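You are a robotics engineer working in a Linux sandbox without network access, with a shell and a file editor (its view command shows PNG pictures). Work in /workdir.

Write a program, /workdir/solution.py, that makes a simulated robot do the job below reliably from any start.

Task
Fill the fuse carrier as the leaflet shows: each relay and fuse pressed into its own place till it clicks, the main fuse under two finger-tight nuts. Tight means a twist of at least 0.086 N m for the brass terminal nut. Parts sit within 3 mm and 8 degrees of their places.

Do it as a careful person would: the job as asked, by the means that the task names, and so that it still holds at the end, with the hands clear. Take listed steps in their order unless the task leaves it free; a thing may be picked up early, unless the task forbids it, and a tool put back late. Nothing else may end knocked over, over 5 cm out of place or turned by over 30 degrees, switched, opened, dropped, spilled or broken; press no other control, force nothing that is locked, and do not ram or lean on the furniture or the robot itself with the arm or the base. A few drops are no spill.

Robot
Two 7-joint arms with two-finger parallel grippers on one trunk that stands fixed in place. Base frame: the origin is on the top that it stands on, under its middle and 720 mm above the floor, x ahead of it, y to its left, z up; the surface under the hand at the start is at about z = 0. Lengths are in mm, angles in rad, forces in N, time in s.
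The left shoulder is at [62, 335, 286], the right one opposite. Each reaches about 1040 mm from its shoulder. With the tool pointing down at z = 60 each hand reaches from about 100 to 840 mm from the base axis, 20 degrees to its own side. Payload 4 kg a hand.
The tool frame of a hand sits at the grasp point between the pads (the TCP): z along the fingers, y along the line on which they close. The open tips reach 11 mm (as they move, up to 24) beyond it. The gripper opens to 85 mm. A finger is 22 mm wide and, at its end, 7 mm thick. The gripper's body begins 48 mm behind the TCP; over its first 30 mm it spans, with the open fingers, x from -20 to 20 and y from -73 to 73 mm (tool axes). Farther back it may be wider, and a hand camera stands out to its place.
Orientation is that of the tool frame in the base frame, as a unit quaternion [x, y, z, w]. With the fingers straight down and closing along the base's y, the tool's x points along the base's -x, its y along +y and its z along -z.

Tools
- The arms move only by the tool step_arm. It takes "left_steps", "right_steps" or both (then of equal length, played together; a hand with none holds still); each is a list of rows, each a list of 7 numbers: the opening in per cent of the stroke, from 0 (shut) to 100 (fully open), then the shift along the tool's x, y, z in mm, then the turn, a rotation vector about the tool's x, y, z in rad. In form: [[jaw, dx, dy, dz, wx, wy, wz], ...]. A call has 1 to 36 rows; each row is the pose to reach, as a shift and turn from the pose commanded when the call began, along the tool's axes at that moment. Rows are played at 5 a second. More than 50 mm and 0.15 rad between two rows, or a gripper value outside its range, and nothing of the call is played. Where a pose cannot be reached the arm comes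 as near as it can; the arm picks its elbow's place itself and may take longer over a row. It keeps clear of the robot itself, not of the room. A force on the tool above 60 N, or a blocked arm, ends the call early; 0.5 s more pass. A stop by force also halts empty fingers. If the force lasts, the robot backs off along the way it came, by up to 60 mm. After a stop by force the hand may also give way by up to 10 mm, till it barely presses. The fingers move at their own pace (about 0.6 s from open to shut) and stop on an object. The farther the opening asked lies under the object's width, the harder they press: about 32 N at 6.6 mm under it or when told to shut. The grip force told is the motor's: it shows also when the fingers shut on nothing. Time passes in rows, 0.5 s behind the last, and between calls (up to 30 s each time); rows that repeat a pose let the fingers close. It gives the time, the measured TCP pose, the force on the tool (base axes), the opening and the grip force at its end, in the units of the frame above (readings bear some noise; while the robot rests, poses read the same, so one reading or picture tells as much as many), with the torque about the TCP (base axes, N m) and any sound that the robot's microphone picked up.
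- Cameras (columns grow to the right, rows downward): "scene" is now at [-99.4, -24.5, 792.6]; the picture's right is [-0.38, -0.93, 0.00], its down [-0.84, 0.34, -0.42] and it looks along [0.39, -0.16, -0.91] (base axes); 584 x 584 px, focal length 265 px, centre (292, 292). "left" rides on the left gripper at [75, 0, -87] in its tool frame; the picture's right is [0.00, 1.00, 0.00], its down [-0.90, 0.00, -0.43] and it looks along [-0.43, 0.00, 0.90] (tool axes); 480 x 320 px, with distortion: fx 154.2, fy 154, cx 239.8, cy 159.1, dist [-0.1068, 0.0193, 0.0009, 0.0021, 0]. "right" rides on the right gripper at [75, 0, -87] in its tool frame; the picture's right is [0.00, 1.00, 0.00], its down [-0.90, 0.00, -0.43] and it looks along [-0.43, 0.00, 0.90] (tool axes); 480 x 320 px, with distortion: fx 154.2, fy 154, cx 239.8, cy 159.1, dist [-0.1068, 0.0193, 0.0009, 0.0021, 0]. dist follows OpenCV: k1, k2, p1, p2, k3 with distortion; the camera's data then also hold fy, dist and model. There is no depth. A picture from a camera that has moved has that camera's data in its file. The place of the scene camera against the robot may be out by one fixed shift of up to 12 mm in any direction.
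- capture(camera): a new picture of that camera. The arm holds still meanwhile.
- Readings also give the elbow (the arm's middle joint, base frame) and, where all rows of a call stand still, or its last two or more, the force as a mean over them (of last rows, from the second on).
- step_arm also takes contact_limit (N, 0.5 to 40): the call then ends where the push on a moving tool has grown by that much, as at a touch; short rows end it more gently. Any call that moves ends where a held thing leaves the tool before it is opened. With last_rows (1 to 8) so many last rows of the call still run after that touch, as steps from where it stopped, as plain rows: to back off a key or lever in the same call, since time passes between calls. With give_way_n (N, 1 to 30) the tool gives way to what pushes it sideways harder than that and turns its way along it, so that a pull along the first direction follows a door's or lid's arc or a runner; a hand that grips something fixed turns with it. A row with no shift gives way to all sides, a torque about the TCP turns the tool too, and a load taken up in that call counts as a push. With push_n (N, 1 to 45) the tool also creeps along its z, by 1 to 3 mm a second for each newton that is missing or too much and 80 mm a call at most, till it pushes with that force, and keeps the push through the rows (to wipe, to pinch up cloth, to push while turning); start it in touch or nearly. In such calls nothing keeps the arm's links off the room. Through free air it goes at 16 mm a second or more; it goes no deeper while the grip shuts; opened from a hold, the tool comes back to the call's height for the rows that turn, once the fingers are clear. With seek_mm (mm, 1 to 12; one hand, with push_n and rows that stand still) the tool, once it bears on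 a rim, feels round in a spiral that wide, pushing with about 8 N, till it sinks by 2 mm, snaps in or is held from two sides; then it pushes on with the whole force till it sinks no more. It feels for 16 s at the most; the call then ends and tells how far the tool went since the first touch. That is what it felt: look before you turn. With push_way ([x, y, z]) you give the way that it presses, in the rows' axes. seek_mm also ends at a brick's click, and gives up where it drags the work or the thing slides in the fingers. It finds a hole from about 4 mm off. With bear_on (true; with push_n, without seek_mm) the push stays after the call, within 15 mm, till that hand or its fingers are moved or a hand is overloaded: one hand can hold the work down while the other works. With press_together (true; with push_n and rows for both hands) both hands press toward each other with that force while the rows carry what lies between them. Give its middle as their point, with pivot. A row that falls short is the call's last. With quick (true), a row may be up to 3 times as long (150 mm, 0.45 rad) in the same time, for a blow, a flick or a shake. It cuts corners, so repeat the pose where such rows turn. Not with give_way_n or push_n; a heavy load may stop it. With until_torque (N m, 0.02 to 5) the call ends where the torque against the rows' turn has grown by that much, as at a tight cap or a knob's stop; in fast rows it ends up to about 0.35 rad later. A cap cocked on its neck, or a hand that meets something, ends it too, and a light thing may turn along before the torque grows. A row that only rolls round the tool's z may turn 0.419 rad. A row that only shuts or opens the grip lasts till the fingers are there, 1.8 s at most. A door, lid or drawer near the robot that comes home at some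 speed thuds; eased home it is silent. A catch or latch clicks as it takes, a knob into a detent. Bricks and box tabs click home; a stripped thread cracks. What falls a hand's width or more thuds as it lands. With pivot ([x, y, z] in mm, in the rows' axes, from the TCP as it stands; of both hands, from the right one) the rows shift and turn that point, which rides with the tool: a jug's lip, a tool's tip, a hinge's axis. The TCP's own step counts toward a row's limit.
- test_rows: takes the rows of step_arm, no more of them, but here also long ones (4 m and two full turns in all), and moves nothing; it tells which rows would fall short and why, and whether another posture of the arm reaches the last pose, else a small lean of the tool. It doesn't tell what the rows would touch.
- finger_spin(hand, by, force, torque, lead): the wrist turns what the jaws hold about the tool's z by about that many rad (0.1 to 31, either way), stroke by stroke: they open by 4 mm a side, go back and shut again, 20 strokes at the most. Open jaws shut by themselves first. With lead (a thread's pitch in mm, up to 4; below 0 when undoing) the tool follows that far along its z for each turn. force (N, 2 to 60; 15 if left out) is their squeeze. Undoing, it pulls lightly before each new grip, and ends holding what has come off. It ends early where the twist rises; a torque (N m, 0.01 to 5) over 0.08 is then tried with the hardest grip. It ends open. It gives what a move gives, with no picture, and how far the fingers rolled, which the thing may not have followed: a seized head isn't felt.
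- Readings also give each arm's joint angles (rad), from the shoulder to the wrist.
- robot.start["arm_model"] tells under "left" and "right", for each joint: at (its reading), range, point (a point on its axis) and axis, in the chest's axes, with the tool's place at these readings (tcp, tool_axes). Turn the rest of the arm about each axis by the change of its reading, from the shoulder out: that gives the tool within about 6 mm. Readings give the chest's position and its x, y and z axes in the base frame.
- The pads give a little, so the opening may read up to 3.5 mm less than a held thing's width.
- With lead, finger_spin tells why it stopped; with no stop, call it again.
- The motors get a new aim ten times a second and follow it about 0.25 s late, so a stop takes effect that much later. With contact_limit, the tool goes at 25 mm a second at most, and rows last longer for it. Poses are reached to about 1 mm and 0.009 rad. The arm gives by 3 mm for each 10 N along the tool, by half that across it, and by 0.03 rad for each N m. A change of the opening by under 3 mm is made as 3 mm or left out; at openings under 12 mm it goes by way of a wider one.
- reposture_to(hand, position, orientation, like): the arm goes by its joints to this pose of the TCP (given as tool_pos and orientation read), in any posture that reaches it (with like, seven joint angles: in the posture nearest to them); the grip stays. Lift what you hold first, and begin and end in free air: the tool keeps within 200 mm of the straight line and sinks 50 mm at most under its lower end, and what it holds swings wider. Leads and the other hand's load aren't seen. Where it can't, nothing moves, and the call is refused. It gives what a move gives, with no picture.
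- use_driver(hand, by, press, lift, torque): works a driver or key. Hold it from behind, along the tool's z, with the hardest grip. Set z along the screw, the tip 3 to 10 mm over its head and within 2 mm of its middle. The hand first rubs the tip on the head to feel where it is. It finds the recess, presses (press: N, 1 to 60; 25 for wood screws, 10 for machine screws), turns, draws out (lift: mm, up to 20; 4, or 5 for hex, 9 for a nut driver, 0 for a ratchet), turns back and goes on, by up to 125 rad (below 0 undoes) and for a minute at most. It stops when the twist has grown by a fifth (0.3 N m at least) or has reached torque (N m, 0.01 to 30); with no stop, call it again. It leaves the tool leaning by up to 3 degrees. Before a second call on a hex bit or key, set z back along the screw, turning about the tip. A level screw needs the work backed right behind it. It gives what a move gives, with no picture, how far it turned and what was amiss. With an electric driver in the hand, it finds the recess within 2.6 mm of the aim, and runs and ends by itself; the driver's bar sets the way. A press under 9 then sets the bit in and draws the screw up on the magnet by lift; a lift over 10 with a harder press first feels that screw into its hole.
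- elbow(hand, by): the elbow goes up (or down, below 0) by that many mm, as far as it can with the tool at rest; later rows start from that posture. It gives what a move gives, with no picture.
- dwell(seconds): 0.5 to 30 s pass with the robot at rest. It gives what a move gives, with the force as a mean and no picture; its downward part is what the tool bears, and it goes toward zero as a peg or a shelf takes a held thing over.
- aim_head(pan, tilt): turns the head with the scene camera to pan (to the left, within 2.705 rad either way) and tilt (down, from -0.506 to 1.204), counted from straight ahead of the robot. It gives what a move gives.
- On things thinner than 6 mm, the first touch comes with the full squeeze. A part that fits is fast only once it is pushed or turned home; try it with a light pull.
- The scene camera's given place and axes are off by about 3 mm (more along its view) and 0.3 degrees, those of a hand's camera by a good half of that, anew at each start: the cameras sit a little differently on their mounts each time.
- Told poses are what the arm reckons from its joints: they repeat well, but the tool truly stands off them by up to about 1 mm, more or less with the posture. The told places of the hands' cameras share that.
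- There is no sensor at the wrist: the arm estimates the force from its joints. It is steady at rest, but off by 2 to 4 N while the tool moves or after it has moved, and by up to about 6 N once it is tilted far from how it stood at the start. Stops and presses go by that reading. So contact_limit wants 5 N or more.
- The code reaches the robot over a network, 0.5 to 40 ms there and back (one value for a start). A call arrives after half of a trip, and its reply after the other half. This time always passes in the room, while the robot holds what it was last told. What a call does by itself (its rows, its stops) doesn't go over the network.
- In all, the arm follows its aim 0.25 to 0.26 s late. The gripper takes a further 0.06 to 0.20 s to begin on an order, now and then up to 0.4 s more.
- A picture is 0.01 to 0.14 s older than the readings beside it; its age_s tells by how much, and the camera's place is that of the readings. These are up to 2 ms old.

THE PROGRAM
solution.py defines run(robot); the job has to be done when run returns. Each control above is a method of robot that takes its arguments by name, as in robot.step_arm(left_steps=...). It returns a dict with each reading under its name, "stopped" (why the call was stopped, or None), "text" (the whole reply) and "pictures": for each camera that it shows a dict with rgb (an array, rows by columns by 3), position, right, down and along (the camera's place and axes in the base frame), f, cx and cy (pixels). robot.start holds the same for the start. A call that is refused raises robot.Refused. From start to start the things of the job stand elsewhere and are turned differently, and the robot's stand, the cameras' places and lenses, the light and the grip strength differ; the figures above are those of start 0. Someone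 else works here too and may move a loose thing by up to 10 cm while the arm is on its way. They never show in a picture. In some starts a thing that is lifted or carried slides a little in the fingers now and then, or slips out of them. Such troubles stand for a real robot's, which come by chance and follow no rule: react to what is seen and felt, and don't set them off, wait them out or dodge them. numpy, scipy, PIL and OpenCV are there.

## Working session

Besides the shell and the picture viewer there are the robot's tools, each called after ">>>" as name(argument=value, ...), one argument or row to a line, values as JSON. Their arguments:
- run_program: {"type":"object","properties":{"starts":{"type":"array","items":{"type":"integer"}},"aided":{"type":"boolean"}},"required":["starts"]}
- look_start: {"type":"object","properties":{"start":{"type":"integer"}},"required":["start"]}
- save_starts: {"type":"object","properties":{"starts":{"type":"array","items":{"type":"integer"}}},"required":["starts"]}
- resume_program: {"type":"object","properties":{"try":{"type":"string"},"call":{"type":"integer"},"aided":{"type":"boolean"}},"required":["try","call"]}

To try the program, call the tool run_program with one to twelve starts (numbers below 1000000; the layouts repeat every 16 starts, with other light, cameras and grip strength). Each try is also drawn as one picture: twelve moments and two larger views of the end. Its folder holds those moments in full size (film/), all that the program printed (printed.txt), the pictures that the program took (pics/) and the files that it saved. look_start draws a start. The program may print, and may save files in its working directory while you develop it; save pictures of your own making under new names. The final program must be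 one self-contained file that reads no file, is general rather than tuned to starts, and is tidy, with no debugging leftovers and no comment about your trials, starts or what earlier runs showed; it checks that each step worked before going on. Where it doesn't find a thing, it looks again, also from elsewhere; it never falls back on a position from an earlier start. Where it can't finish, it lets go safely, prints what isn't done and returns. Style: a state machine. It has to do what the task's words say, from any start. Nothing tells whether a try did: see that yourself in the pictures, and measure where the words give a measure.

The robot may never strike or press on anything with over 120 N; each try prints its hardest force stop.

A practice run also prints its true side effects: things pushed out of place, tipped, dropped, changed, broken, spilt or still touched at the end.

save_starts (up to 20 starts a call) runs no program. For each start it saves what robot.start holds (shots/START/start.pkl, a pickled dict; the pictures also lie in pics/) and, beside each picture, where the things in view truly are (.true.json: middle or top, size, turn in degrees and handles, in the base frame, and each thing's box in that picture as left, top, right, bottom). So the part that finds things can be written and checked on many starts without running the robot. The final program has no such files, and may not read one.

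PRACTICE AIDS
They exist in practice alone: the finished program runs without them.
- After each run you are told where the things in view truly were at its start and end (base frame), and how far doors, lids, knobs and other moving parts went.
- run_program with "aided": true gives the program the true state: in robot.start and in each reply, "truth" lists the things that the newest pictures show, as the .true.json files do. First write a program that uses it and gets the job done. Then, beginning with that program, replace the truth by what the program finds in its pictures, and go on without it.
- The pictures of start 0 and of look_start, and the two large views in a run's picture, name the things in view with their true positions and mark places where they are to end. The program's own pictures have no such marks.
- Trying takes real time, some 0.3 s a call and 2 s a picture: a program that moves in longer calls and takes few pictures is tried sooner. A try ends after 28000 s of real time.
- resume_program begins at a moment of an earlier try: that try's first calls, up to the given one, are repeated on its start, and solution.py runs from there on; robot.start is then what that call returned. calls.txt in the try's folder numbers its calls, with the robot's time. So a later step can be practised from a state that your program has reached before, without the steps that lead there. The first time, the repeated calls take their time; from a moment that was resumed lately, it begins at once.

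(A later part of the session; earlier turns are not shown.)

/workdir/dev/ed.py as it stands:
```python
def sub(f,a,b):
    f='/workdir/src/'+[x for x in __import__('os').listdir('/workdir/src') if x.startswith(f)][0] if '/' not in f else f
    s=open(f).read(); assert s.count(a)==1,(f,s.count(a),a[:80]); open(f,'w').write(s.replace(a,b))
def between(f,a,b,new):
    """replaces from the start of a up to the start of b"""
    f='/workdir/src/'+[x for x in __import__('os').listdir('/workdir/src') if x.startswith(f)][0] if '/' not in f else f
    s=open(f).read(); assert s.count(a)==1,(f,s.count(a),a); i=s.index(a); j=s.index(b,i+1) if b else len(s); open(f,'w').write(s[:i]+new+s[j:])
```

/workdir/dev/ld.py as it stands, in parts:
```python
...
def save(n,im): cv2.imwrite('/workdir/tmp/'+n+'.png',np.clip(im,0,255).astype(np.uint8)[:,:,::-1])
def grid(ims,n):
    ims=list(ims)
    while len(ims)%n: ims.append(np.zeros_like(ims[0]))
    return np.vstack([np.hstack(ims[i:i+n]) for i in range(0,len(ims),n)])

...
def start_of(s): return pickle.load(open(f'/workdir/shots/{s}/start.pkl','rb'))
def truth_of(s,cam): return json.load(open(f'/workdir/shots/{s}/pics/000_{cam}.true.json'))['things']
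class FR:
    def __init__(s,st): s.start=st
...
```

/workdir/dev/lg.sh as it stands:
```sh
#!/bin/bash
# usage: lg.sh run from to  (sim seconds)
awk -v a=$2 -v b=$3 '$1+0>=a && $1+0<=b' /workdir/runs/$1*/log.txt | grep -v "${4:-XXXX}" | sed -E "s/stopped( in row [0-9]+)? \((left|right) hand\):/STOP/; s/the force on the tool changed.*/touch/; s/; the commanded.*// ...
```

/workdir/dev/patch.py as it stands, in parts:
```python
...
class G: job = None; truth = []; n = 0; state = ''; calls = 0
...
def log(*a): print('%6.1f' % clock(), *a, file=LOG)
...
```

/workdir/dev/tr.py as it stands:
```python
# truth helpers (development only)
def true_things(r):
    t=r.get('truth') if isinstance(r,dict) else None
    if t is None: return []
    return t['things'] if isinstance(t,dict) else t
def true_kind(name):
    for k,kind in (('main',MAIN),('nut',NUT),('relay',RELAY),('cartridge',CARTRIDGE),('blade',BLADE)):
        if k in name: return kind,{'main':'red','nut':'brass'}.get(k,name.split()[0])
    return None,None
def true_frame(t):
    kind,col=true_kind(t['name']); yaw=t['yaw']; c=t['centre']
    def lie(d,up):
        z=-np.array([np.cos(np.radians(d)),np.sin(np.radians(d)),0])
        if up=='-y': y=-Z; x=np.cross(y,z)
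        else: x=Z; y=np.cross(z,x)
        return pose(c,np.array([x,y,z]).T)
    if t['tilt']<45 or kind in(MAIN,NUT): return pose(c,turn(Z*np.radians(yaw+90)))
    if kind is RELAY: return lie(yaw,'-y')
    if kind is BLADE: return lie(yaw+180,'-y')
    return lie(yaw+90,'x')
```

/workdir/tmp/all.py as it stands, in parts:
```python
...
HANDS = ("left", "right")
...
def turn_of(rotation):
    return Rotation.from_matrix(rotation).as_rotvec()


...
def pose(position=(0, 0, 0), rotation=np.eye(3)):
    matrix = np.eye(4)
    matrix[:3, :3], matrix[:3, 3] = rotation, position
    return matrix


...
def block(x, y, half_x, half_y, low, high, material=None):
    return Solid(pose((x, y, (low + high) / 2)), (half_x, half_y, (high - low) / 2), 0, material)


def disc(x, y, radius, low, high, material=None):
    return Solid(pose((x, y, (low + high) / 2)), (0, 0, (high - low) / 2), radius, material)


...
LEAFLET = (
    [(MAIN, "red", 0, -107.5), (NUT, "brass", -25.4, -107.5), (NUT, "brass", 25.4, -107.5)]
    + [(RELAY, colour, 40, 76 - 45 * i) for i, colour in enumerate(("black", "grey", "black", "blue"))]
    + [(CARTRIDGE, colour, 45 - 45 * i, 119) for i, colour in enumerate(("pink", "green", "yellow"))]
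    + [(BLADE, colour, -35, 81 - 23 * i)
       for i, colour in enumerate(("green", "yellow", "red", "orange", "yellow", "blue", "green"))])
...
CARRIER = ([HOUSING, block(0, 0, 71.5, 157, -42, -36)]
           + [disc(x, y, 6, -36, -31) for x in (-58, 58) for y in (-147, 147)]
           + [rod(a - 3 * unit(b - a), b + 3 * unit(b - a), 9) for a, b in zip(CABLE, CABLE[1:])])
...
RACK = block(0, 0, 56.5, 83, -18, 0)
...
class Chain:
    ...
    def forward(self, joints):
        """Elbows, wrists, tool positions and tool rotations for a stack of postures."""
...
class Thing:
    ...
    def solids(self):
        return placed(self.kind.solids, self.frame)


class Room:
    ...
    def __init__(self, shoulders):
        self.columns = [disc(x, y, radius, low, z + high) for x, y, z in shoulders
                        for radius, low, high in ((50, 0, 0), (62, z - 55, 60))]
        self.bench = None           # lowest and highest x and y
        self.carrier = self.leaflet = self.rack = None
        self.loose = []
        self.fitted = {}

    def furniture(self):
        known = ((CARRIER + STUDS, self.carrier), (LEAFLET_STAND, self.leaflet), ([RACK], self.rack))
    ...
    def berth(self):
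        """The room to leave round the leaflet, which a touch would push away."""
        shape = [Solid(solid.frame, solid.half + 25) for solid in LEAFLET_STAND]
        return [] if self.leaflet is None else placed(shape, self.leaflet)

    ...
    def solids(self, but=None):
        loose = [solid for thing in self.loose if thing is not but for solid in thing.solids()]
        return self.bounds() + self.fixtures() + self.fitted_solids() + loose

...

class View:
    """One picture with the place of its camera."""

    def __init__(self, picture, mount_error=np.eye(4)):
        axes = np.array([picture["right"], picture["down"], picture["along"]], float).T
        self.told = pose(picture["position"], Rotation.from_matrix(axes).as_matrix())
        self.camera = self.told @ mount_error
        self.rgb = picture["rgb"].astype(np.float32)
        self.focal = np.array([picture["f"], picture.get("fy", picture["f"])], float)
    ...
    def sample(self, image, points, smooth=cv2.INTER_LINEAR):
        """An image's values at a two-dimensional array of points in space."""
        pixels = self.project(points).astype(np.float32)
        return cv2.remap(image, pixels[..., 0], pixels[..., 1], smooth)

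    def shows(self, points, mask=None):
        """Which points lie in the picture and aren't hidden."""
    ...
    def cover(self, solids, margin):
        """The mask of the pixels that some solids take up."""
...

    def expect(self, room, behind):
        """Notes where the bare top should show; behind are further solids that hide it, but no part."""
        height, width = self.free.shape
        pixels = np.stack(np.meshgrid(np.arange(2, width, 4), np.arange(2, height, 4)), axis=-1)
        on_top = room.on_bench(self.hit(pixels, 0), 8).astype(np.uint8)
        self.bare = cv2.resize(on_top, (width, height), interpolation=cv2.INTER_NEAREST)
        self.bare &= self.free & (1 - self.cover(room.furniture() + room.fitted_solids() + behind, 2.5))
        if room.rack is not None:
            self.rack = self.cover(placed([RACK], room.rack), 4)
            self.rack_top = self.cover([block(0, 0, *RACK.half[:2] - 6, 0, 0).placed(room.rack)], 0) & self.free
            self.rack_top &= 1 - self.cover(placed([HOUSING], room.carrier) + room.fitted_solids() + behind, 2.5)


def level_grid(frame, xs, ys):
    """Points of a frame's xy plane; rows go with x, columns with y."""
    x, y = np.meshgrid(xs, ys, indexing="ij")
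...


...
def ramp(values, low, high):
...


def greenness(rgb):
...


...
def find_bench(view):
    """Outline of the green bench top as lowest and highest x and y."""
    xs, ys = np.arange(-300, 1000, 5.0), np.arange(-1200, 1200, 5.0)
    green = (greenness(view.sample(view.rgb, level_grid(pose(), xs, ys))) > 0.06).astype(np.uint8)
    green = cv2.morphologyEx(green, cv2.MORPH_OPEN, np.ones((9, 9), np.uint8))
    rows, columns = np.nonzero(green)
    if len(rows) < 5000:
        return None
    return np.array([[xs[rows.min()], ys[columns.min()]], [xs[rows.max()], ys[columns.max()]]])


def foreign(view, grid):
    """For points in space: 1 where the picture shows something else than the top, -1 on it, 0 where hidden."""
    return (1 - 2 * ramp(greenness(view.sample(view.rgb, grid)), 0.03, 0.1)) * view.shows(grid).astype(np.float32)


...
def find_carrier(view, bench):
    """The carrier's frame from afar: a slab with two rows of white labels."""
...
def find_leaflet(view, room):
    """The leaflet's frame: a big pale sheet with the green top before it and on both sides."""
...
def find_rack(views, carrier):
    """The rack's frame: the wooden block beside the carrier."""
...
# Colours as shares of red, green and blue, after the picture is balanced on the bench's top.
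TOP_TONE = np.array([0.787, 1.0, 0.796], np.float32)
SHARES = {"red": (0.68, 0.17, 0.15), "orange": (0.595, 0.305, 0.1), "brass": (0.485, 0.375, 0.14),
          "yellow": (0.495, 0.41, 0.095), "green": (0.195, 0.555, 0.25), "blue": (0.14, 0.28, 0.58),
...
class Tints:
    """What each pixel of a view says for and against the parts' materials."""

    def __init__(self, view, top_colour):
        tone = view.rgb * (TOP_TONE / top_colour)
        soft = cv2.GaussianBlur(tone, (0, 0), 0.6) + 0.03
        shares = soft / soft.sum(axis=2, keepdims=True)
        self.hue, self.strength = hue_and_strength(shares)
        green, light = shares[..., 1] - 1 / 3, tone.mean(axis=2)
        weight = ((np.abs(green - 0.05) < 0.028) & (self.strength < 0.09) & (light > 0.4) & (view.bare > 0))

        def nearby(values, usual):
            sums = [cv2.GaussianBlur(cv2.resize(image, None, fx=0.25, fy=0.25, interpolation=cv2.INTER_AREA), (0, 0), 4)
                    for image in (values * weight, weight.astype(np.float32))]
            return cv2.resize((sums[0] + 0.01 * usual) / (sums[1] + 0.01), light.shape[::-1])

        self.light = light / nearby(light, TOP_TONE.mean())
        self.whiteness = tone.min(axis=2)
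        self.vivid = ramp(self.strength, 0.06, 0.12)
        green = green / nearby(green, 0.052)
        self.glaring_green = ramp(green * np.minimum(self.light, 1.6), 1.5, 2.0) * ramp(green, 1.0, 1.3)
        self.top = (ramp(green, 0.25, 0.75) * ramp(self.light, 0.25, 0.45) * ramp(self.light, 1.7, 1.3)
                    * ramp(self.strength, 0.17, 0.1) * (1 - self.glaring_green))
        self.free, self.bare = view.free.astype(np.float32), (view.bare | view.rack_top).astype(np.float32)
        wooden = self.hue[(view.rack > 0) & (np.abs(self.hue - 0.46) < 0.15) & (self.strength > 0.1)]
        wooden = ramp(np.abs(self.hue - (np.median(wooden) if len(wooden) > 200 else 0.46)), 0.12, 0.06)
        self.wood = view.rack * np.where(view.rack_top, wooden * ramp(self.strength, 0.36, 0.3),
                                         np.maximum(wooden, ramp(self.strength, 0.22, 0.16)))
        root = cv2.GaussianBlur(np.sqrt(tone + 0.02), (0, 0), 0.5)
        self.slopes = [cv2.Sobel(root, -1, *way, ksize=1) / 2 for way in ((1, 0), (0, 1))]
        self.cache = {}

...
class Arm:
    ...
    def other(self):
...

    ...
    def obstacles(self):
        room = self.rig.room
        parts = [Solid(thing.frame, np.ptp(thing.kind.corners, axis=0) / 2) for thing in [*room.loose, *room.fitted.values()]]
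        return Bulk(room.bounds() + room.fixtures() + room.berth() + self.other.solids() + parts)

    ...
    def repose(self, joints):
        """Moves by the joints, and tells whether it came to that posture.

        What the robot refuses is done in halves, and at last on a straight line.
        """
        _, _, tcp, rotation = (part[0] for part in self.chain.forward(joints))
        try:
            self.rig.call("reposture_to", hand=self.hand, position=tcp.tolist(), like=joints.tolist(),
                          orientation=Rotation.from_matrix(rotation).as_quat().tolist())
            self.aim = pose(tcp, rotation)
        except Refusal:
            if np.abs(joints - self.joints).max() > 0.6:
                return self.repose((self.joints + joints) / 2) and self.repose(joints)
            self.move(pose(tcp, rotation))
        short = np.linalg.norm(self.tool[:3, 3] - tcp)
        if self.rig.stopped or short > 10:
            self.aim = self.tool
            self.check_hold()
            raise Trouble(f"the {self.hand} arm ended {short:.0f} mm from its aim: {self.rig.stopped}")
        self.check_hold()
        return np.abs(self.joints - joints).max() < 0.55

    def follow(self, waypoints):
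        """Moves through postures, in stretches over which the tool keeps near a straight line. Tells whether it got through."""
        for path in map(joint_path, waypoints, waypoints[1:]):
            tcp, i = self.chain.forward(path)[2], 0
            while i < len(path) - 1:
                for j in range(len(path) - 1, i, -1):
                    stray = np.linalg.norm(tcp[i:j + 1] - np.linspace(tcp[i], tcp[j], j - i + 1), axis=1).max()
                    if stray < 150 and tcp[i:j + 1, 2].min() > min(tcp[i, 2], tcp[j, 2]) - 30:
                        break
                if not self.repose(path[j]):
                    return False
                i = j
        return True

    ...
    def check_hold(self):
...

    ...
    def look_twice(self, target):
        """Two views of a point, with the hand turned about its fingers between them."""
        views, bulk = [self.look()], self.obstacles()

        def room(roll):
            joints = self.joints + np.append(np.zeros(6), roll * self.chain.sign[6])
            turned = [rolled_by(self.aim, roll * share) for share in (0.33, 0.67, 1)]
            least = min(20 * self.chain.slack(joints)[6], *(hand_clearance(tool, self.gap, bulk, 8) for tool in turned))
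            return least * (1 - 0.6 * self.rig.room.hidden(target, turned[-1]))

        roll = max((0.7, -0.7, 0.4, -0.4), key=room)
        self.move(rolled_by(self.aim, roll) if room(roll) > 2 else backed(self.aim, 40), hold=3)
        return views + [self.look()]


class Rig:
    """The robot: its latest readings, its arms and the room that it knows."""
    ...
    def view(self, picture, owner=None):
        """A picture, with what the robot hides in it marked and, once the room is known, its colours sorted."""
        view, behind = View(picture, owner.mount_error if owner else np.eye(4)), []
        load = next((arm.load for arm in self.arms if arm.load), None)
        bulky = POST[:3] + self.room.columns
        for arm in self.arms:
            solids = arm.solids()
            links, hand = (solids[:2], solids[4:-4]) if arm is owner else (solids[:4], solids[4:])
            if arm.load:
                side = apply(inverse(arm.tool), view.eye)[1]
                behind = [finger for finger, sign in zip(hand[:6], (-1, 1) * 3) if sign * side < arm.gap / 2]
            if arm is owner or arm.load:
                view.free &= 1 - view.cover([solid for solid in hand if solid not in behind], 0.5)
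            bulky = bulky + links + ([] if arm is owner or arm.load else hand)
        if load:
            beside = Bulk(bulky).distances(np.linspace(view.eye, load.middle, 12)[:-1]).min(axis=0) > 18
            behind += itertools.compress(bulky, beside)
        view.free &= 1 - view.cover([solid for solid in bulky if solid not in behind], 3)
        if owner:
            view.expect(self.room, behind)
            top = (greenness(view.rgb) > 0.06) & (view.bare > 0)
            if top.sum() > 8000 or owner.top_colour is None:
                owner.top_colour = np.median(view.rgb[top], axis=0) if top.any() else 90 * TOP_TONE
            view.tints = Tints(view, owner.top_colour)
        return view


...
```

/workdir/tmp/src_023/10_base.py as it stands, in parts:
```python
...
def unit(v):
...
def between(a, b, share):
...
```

```bash
cd /workdir; cat > dev/s1.py <<'E'
# survey on all shots
exec(open('/workdir/dev/ld.py').read())
import sys,os
CAR={0:(273,-174),1:(223,76),2:(273,-74),3:(273,126),4:(273,-274),5:(273,-274),6:(273,-74),7:(223,-224),8:(273,26),9:(273,-24),10:(273,126),11:(172,-24),12:(222,-223),13:(273,26),14:(273,-74),15:(272,-75)}
E=[]
for s in sorted(map(int,os.listdir('/workdir/shots'))):
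    st=start_of(s); rig=Rig(FR(st)); v=rig.view(st['pictures']['scene']); room=rig.room; c=np.array(CAR[s%16])
    b=room.bench=find_bench(v); e=(b-c-[[-327,-667],[468,668]]).ravel() if b is not None else np.full(4,999); E.append(e)
    g=greenness(v.rgb); msg=''
    if np.abs(e).max()>25: msg+=' BENCH %s'%e
    if len(sys.argv)>1 and b is not None:
        room.carrier=find_carrier(v,b)
        if room.carrier is None or np.abs(room.carrier[:2,3]-c).max()>22: msg+=' CARRIER %s'%(room.carrier is not None and room.carrier[:2,3]-c)
        if room.carrier is not None:
            room.leaflet=find_leaflet(v,room); room.rack=find_rack([v],room.carrier)
            t=[t for t in truth_of(s,'scene') if 'leaflet' in t['name']]
            LF=globals().setdefault('LFS',{})
            if room.leaflet is None: msg+=' NO LEAFLET'
            else:
                p=np.r_[room.leaflet[:2,3]-room.carrier[:2,3],np.degrees(turn_of(room.leaflet[:3,:3])[2])]; d=p-LF.setdefault(s%16,p)
                if np.abs(d/(12,20,4)).max()>1: msg+=' LEAFLET %s'%d
            if room.rack is None: msg+=' no rack'
            elif np.abs(room.rack[:2,3]-room.carrier[:2,3]-(-18,-273)).max()>14: msg+=' RACK %s'%(room.rack[:2,3]-room.carrier[:2,3])
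    if msg: print(s,s%16,msg)
print(len(E),np.percentile(E,[2,50,98],axis=0))
E
python3 dev/s1.py all
```

```text
4 4  no rack
7 7  no rack
12 12  no rack
51 3  BENCH [-186. -284.  254.   11.] LEAFLET [14.5 -6.   3.9]
1004 12  no rack
1012 4  no rack
1013 5  no rack
1015 7  no rack
1020 12  no rack
1027 3  LEAFLET [ 7.  -9.3  4.3]
1028 4  no rack
1031 7  no rack
1036 12  no rack
1043 3  LEAFLET [ 8.5 -7.5  5.6]
1044 4  no rack
1045 5  LEAFLET [  6.  -10.5   5.2] no rack
1047 7  no rack
1052 12  no rack
76 [[ -8.5 -11.5 -13.5  -9. ]
 [  4.    1.    4.    6. ]
 [  9.5  16.   16.5  12. ]]
```

```bash
cd /workdir; cat > tmp/a.py <<'E'
exec(open('/workdir/dev/ld.py').read())
import os
CAR={0:(273,-174),1:(223,76),2:(273,-74),3:(273,126),4:(273,-274),5:(273,-274),6:(273,-74),7:(223,-224),8:(273,26),9:(273,-24),10:(273,126),11:(172,-24),12:(222,-223),13:(273,26),14:(273,-74),15:(272,-75)}
R=[];ims=[]
for s in sorted(map(int,os.listdir('/workdir/shots'))):
    st=start_of(s); rig=Rig(FR(st)); c=np.array(CAR[s%16]); row=[s]
    xs, ys = np.arange(-300, 1000, 5.0), np.arange(-1200, 1200, 5.0); G=level_grid(pose(), xs, ys)
    inside=((G[...,:2]>c+[-300,-640])&(G[...,:2]<c+[440,640])).all(-1); outside=~((G[...,:2]>c+[-350,-690])&(G[...,:2]<c+[490,690])).all(-1)
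    v=rig.view(st['pictures']['scene']); g=greenness(cv2.GaussianBlur(v.sample(v.rgb,G),(0,0),1)); sh=v.shows(G)
    row+=[np.percentile(g[inside&sh],[30,60]),np.percentile(g[outside&sh],[50,99])]
    for h in HANDS:
        w=View(st['pictures'][h]); gg=greenness(w.sample(w.rgb,G)); m=inside&w.shows(G); row.append(np.percentile(gg[m],75))
    R.append(np.hstack(row))
    if s in(51,3): ims+= [v.sample(v.rgb,G)[::-1,::-1]*1.3,np.clip(g*1500,0,255)[::-1,::-1,None]*np.ones(3)]
R=np.array(R); np.set_printoptions(precision=3)
print(np.percentile(R[:,1:],[0,5,50,95,100],axis=0)); print(R[R[:,0]==51]); save('a',grid(ims,2))
E
python3 tmp/a.py
```

```text
[[ 0.062  0.094 -0.177 -0.134  0.102  0.12 ]
 [ 0.097  0.126 -0.123 -0.071  0.126  0.141]
 [ 0.152  0.178 -0.056 -0.017  0.178  0.179]
 [ 0.18   0.205 -0.014  0.032  0.207  0.212]
 [ 0.186  0.212  0.047  0.086  0.215  0.222]]
[[51.     0.154  0.177  0.047  0.086  0.201  0.203]]
```

View /workdir/tmp/a.png

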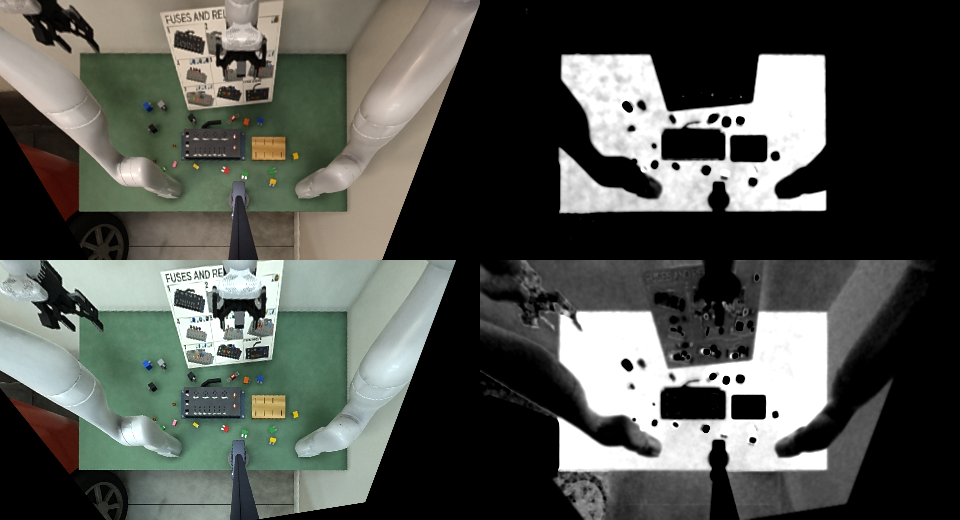

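```bash
cd /workdir; cat > tmp/e.py <<'E'
exec(open('dev/ed.py').read())
sub('40','''TOP_TONE = np.array([0.787, 1.0, 0.796], np.float32)
''','')
sub('30','''class View:''','''TOP_TONE = np.array([0.787, 1.0, 0.796], np.float32)    # the bench's top in white light


class View:''')
sub('30','''    def expect(self, room, behind):''','''    def balance(self, region, colour):
        """Takes out the colour cast by the bench's top, which most of a region shows, and gives the top's colour.

        That colour from an earlier picture, if there is one, serves where little of the top shows.
        """
        pixels = self.rgb[region > 0] if region.any() else self.rgb[0]
        if colour is None:
            lead = np.log(pixels + 4) @ (-1, 2, -1)
            colour = np.median(pixels[lead >= np.median(lead)], axis=0) + 0.1
        top = pixels[greenness(pixels * TOP_TONE * colour[1] / colour) > 0.08]
        colour = np.median(top, axis=0) + 0.1 if len(top) > 8000 else colour
        self.rgb *= TOP_TONE * colour[1] / colour
        return colour

    def expect(self, room, behind):''')
sub('40','''    def __init__(self, view, top_colour):
        tone = view.rgb * (TOP_TONE / top_colour)''','''    def __init__(self, view, top_light):
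        tone = view.rgb / top_light''')
between('45','''            top = (greenness(view.rgb) > 0.06)''','''        return view
''','''            owner.top_colour = view.balance(view.bare, owner.top_colour)
            view.tints = Tints(view, owner.top_colour[1])
        else:
            view.balance(view.cover([block(200, 0, 200, 450, 0, 0)], 0) & view.free, None)
''')
sub('35','> 0.06).astype(np.uint8)','> 0.09).astype(np.uint8)')
sub('35','ramp(greenness(view.sample(view.rgb, grid)), 0.03, 0.1)','ramp(greenness(view.sample(view.rgb, grid)), 0.05, 0.12)')
sub('25','''        self.fitted = {}
''','''        self.fitted = {}
        self.bumps = []             # where something unseen has stopped an arm
''')
sub('45','room.berth() + self.other.solids() + parts)','room.berth() + room.bumps + self.other.solids() + parts)')
sub('45','''            self.aim = self.tool
            self.check_hold()
            raise''','''            self.aim = self.tool
            self.check_hold()
            if "blocked" in str(self.rig.stopped):
                self.note_bump(joints)
            raise''')
sub('45','''    def follow(self, waypoints):''','''    def note_bump(self, goal):
        """Marks the space just ahead of the elbow and the wrist, on their way to a posture, as taken."""
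        for now, soon in self.chain.forward(np.linspace(self.joints, goal, 50)[:2])[:2]:
            x, y, z = now + 130 * unit(soon - now)
            self.rig.room.bumps.append(disc(x, y, 70, z - 90, z + 90))

    def follow(self, waypoints):''')
E
python3 tmp/e.py; grep -n "def unit" -A3 src/10_base.py; sed -i 's/v.expect(room); g=.*return v/v.expect(room,[]); v.tints=Tints(v,v.balance(v.bare,None)[1]); return v/' dev/ld.py; python3 dev/s1.py all | grep -v "^[0-9]* [0-9]*  no rack"
```

```text
31:def unit(v):
32-    v = np.asarray(v, float)
33-    return v / np.linalg.norm(v)
34-
1013 5  LEAFLET [ 6.  -8.   5.2] no rack
1045 5  LEAFLET [  6.  -10.5   5.2] no rack
76 [[ -6.   -9.  -13.5  -6.5]
 [  4.    3.5   2.    6. ]
 [ 10.   16.   14.   12. ]]
```

```bash
cd /workdir; t=$(grep -m1 "TROUBLE" runs/023_start59/log.txt | awk '{print int($1)}'); W=200 dev/lg.sh 023_start59 $((t-30)) $((t+45)) " R [lr] \| look \|repost"
```

```text
1204.7 #656 s r 13 cl8 [342.4 -185. 178.4] gap 22.9 F [0.4 -1.5 2.2] j7 0.26
1206.0 #657 s r 3 [342.3 -185. 178.4] gap 8.9 F [0.6 -1.6 1.9] j7 0.26
1207.3 #658 s l 3 [337.1 -139.4 167. ] gap 40.0 F [-0.7 -1.3 0.5] j7 -1.90
1208.6 #659 s l 4 [373.3 -89.2 200.5] gap 40.0 F [0.1 1.3 -0.1] j7 -1.91
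1208.6 grip moved [-0.1 -0. -0.1] turned [-0. 0. 0.] yellow blade fuse m1.04 at [325.3 -157.8 156.4] z[0.31, -0.68, 0.67] | err [0.3 -0.8 0.4] yaw 54.0 tilt 48 x[-0.8, 0.19, 0.57]
1208.6 STATE carry step 11 right cpu 60
1208.6 grasp w 9.0 tip [-3.9 0. 13.8] z [0.1, -0.0, -1.0] y [0.0, 1.0, -0.0] False
1208.6 STATE line_up step 11 right cpu 60
1208.6 grasp w 8.9 tip [-3.9 0. 13.8] z [0.1, -0.0, -1.0] y [0.0, 1.0, -0.0] False
1219.2 #665 s r 3 [132.1 33.8 169.5] gap 8.9 F [0.9 -0.5 0.8] j7 1.29
1219.2 grip moved [0. -0. -0.] turned [0. -0. 0.] yellow blade fuse m1.04 at [138.5 33.7 131.3] z[-0.0, 0.0, 1.0] | err [1.5 -0.3 0.3] yaw -90.0 tilt 0 x[1.0, -0.0, 0.0]
1219.2 carrier [12] [173.3 -23.7 42. ] yaw 0.11 mount [0. 0. 0.] [0. 0. 0.] []
1220.6 #667 s r 4 [132.2 33.9 105.2] gap 8.9 F [0.3 -1.3 1.4] j7 1.17
1221.7 #668 s r 3 [131.4 34.2 105.1] gap 8.9 F [0.7 -1.3 0.8] j7 1.17
1222.8 #669 s r 3 [132.4 34.2 106.1] gap 8.9 F [1.1 -1.1 -0.5] j7 1.17
1222.8 STATE press_home step 11 right cpu 60
1224.9 #670 s r 14 cl6 [132.7 34.3 95.8] gap 8.9 F [0.3 0.3 0.6] j7 1.15 STOP touch
1226.4 #671 s r 5 push_n: 14.0 [133.1 34.3 89.9] gap 8.9 F [-0.6 -2.7 12.4] j7 1.13
1227.9 #672 s r 5 push_n: 20.0 [131.8 36.3 85.8] gap 9.2 F [-1.3 -2.2 18.1] j7 1.12
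1229.4 #673 s r 5 push_n: 26.0 [131.8 36.3 85.8] gap 9.2 F [-1.5 -3.8 25.6] j7 1.12
1230.9 #674 s r 5 push_n: 32.0 [131.9 36.4 85.8] gap 9.2 F [-1.5 -4.9 30.7] j7 1.12
1233.9 #675 s r 10 push_n: 32.0, seek_mm: 4 [131.5 39. 88.3] gap 0.0 F [1.3 -0.1 2.2] j7 1.13 went: [-0.3, 2.6, 2.5] STOP the held thing left the tool
1233.9 TROUBLE the yellow blade fuse has left the fingers
1233.9 STATE recover step 11 right cpu 60
1235.0 #676 s r 2 [131.3 38.5 88.6] gap 8.1 F [1.3 0.3 2.3] j7 1.13
1236.0 #677 s r 2 [131.1 33.1 106.6] gap 8.1 F [1. -0.4 1.1] j7 1.17
1237.3 #678 s r 4 [132. 33.2 170.4] gap 8.1 F [-0.6 -0.7 0.9] j7 1.30
1237.3 STATE press_on_top step 11 cpu 60
1238.5 #679 s r 2 [131.6 33.3 170.2] gap 0.0 F [0.2 -1.2 1. ] j7 1.30
1245.6 #681 s r 9 cl10 [138.3 33.6 109.5] gap 0.0 F [0.2 -1.2 1.9] j7 0.23
1248.9 #682 s r 14 cl6 [138.3 34.1 88.4] gap 0.0 F [0.8 -1.2 1.6] j7 0.23 heard: snap STOP touch
1250.4 #683 s r 5 push_n: 14.0 [139.3 34.7 87.5] gap 0.0 F [3.5 -3.8 13.4] j7 0.23
1252.0 #684 s r 5 push_n: 20.0 [139.5 34.8 87.3] gap 0.0 F [3.1 -4.7 18.2] j7 0.23
1253.5 #685 s r 5 push_n: 26.0 [139.6 35. 87.2] gap 0.0 F [2.7 -6.3 25.3] j7 0.23
1255.0 #686 s r 5 push_n: 32.0 [139.7 35.3 87.2] gap 0.0 F [2.5 -7.7 32.3] j7 0.23
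1256.7 #687 s r 6 push_n: 4.0 [138.1 34.7 87.4] gap 0.0 F [0.6 -1.7 4.2] j7 0.23
1257.6 #688 s r 2 [138.2 33.7 109.2] gap 0.0 F [-0.2 0.1 1.3] j7 0.21
1258.9 #689 s r 4 [137.9 33.6 172.5] gap 0.0 F [0. -1.4 -0.5] j7 0.21
1258.9 STATE find yellow blade fuse for (-35, 58) step 11 cpu 61
1258.9 STATE inspect step 11 cpu 61
1272.9 #694 s l 3 [268.7 -275.2 95.7] gap 85.1 F [2.1 1.6 0.4] j7 -2.22
1275.2 #696 s l 9 [269.4 -275.6 95.8] gap 85.1 F [0.4 1.2 -0.2] j7 -1.58
1275.2 examine yellow blade fuse [270.3 -274.3 4.5] -> yellow blade fuse m1.03 at [271.1 -273.6 4.5] z[0.67, 0.74, 0.0] | err [-0.9 -0.6 -0.5] yaw -131.0 tilt 90
1275.2 STATE pick step 11 cpu 63
1277.0 #698 s l 2 [269.4 -275.6 95.8] gap 43.7 F [0.4 1.3 -0.1] j7 -1.58
```

```bash
cd /workdir; grep -n "TROUBLE\|STATE done\|give_up" runs/023_start59/log.txt | sed -n '12,60p' | cut -c1-100; grep -m1 -B9 "hand ended 9" runs/023_start59/log.txt | sed -E "s/stopped in row.*/STOP/; s/ +/ /g" | cut -c1-200
```

```text
922:1233.9 TROUBLE the yellow blade fuse has left the fingers
987:1324.9 TROUBLE the yellow blade fuse has left the fingers
1085:1446.8 TROUBLE the left hand ended 9 mm from its aim: None
1099:1458.5 TROUBLE the left hand ended 9 mm from its aim: None
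1160:1538.4 TROUBLE the yellow blade fuse has left the fingers
1238:1642.5 TROUBLE the right hand ended 11 mm from its aim: None
1252:1648.1 TROUBLE the right hand ended 10 mm from its aim: None
1307:1715.1 TROUBLE the left hand ended 11 mm from its aim: None
1323:1727.8 TROUBLE the left hand ended 9 mm from its aim: None
1380:1793.8 TROUBLE the left hand ended 11 mm from its aim: None
1396:1806.2 TROUBLE the left hand ended 9 mm from its aim: None
1435:1851.4 TROUBLE the right hand ended 12 mm from its aim: None
1449:1856.9 TROUBLE the right hand ended 10 mm from its aim: None
1453:1859.1 STATE give_up yellow blade fuse for (-35, 58) step 11 right cpu 115
1517:1944.6 STATE done red blade fuse for (-35, 35) step 12  cpu 124
1592:2031.0 STATE done orange blade fuse for (-35, 12) step 13  cpu 129
1650:2104.9 STATE done yellow blade fuse for (-35, -11) step 14  cpu 137
1670:2137.2 TROUBLE the fingers shut at 23 mm, not at 36
1779:2277.5 STATE done blue blade fuse for (-35, -34) step 15  cpu 153
1839:2343.8 STATE done green blade fuse for (-35, -57) step 16  cpu 158
1887:2428.0 TROUBLE no click, -3 mm over the seat
1955:2511.1 TROUBLE the yellow blade fuse has left the fingers
2041:2613.6 TROUBLE the yellow blade fuse has left the fingers
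2056:2635.2 STATE done yellow blade fuse for (-35, 58) step 11  cpu 179
1438.1 #787 repost r 0 [ 435.3 -472.7 213.1] gap 40.0 F [ 1.1 -0.4 0.9] j7 -2.45 span 1.58 off 0.11 dt 5.2
1439.7 #788 repost r 0 [ 516.7 -495.3 279.8] gap 40.0 F [ 0.8 -1.2 1.1] j7 -2.45 span 0.36 off 0.09 dt 1.6
1442.2 #789 repost l 0 [209.4 -94.4 144.4] gap 8.9 F [ 0.5 -1.7 -0.1] j7 -2.25 span 0.65 off 0.02 dt 2.5
1444.3 #790 repost l 0 [144.8 34.6 169.7] gap 8.9 F [ 1. -0.3 -0.2] j7 -1.77 span 0.55 off 0.06 dt 2.1
1445.4 #791 step_a l 3 [144.8 34.3 169.7] gap 8.9 F [ 1. -0.3 -0.2] j7 -1.77
1445.4 #792 look 105 left
1445.4 grip moved [0. 0. 0.] turned [-0. 0. 0.] yellow blade fuse m1.00 at [138.2 34.4 131.5] z[0.0, -0.0, 1.0] | err [-0.8 0.4 -1.5] yaw -90.0 tilt 1 x[1.0, -0.0, -0.0]
1445.4 carrier [10] [173. -24.6 42.1] yaw -0.37 mount [0. 0. 0.] [0. 0. 0.] []
1446.8 #793 step_a l 4 [144.6 31.4 114.5] gap 9.2 F [ 0.7 1.5 27.4] j7 -1.88
1446.8 TROUBLE the left hand ended 9 mm from its aim: None
```

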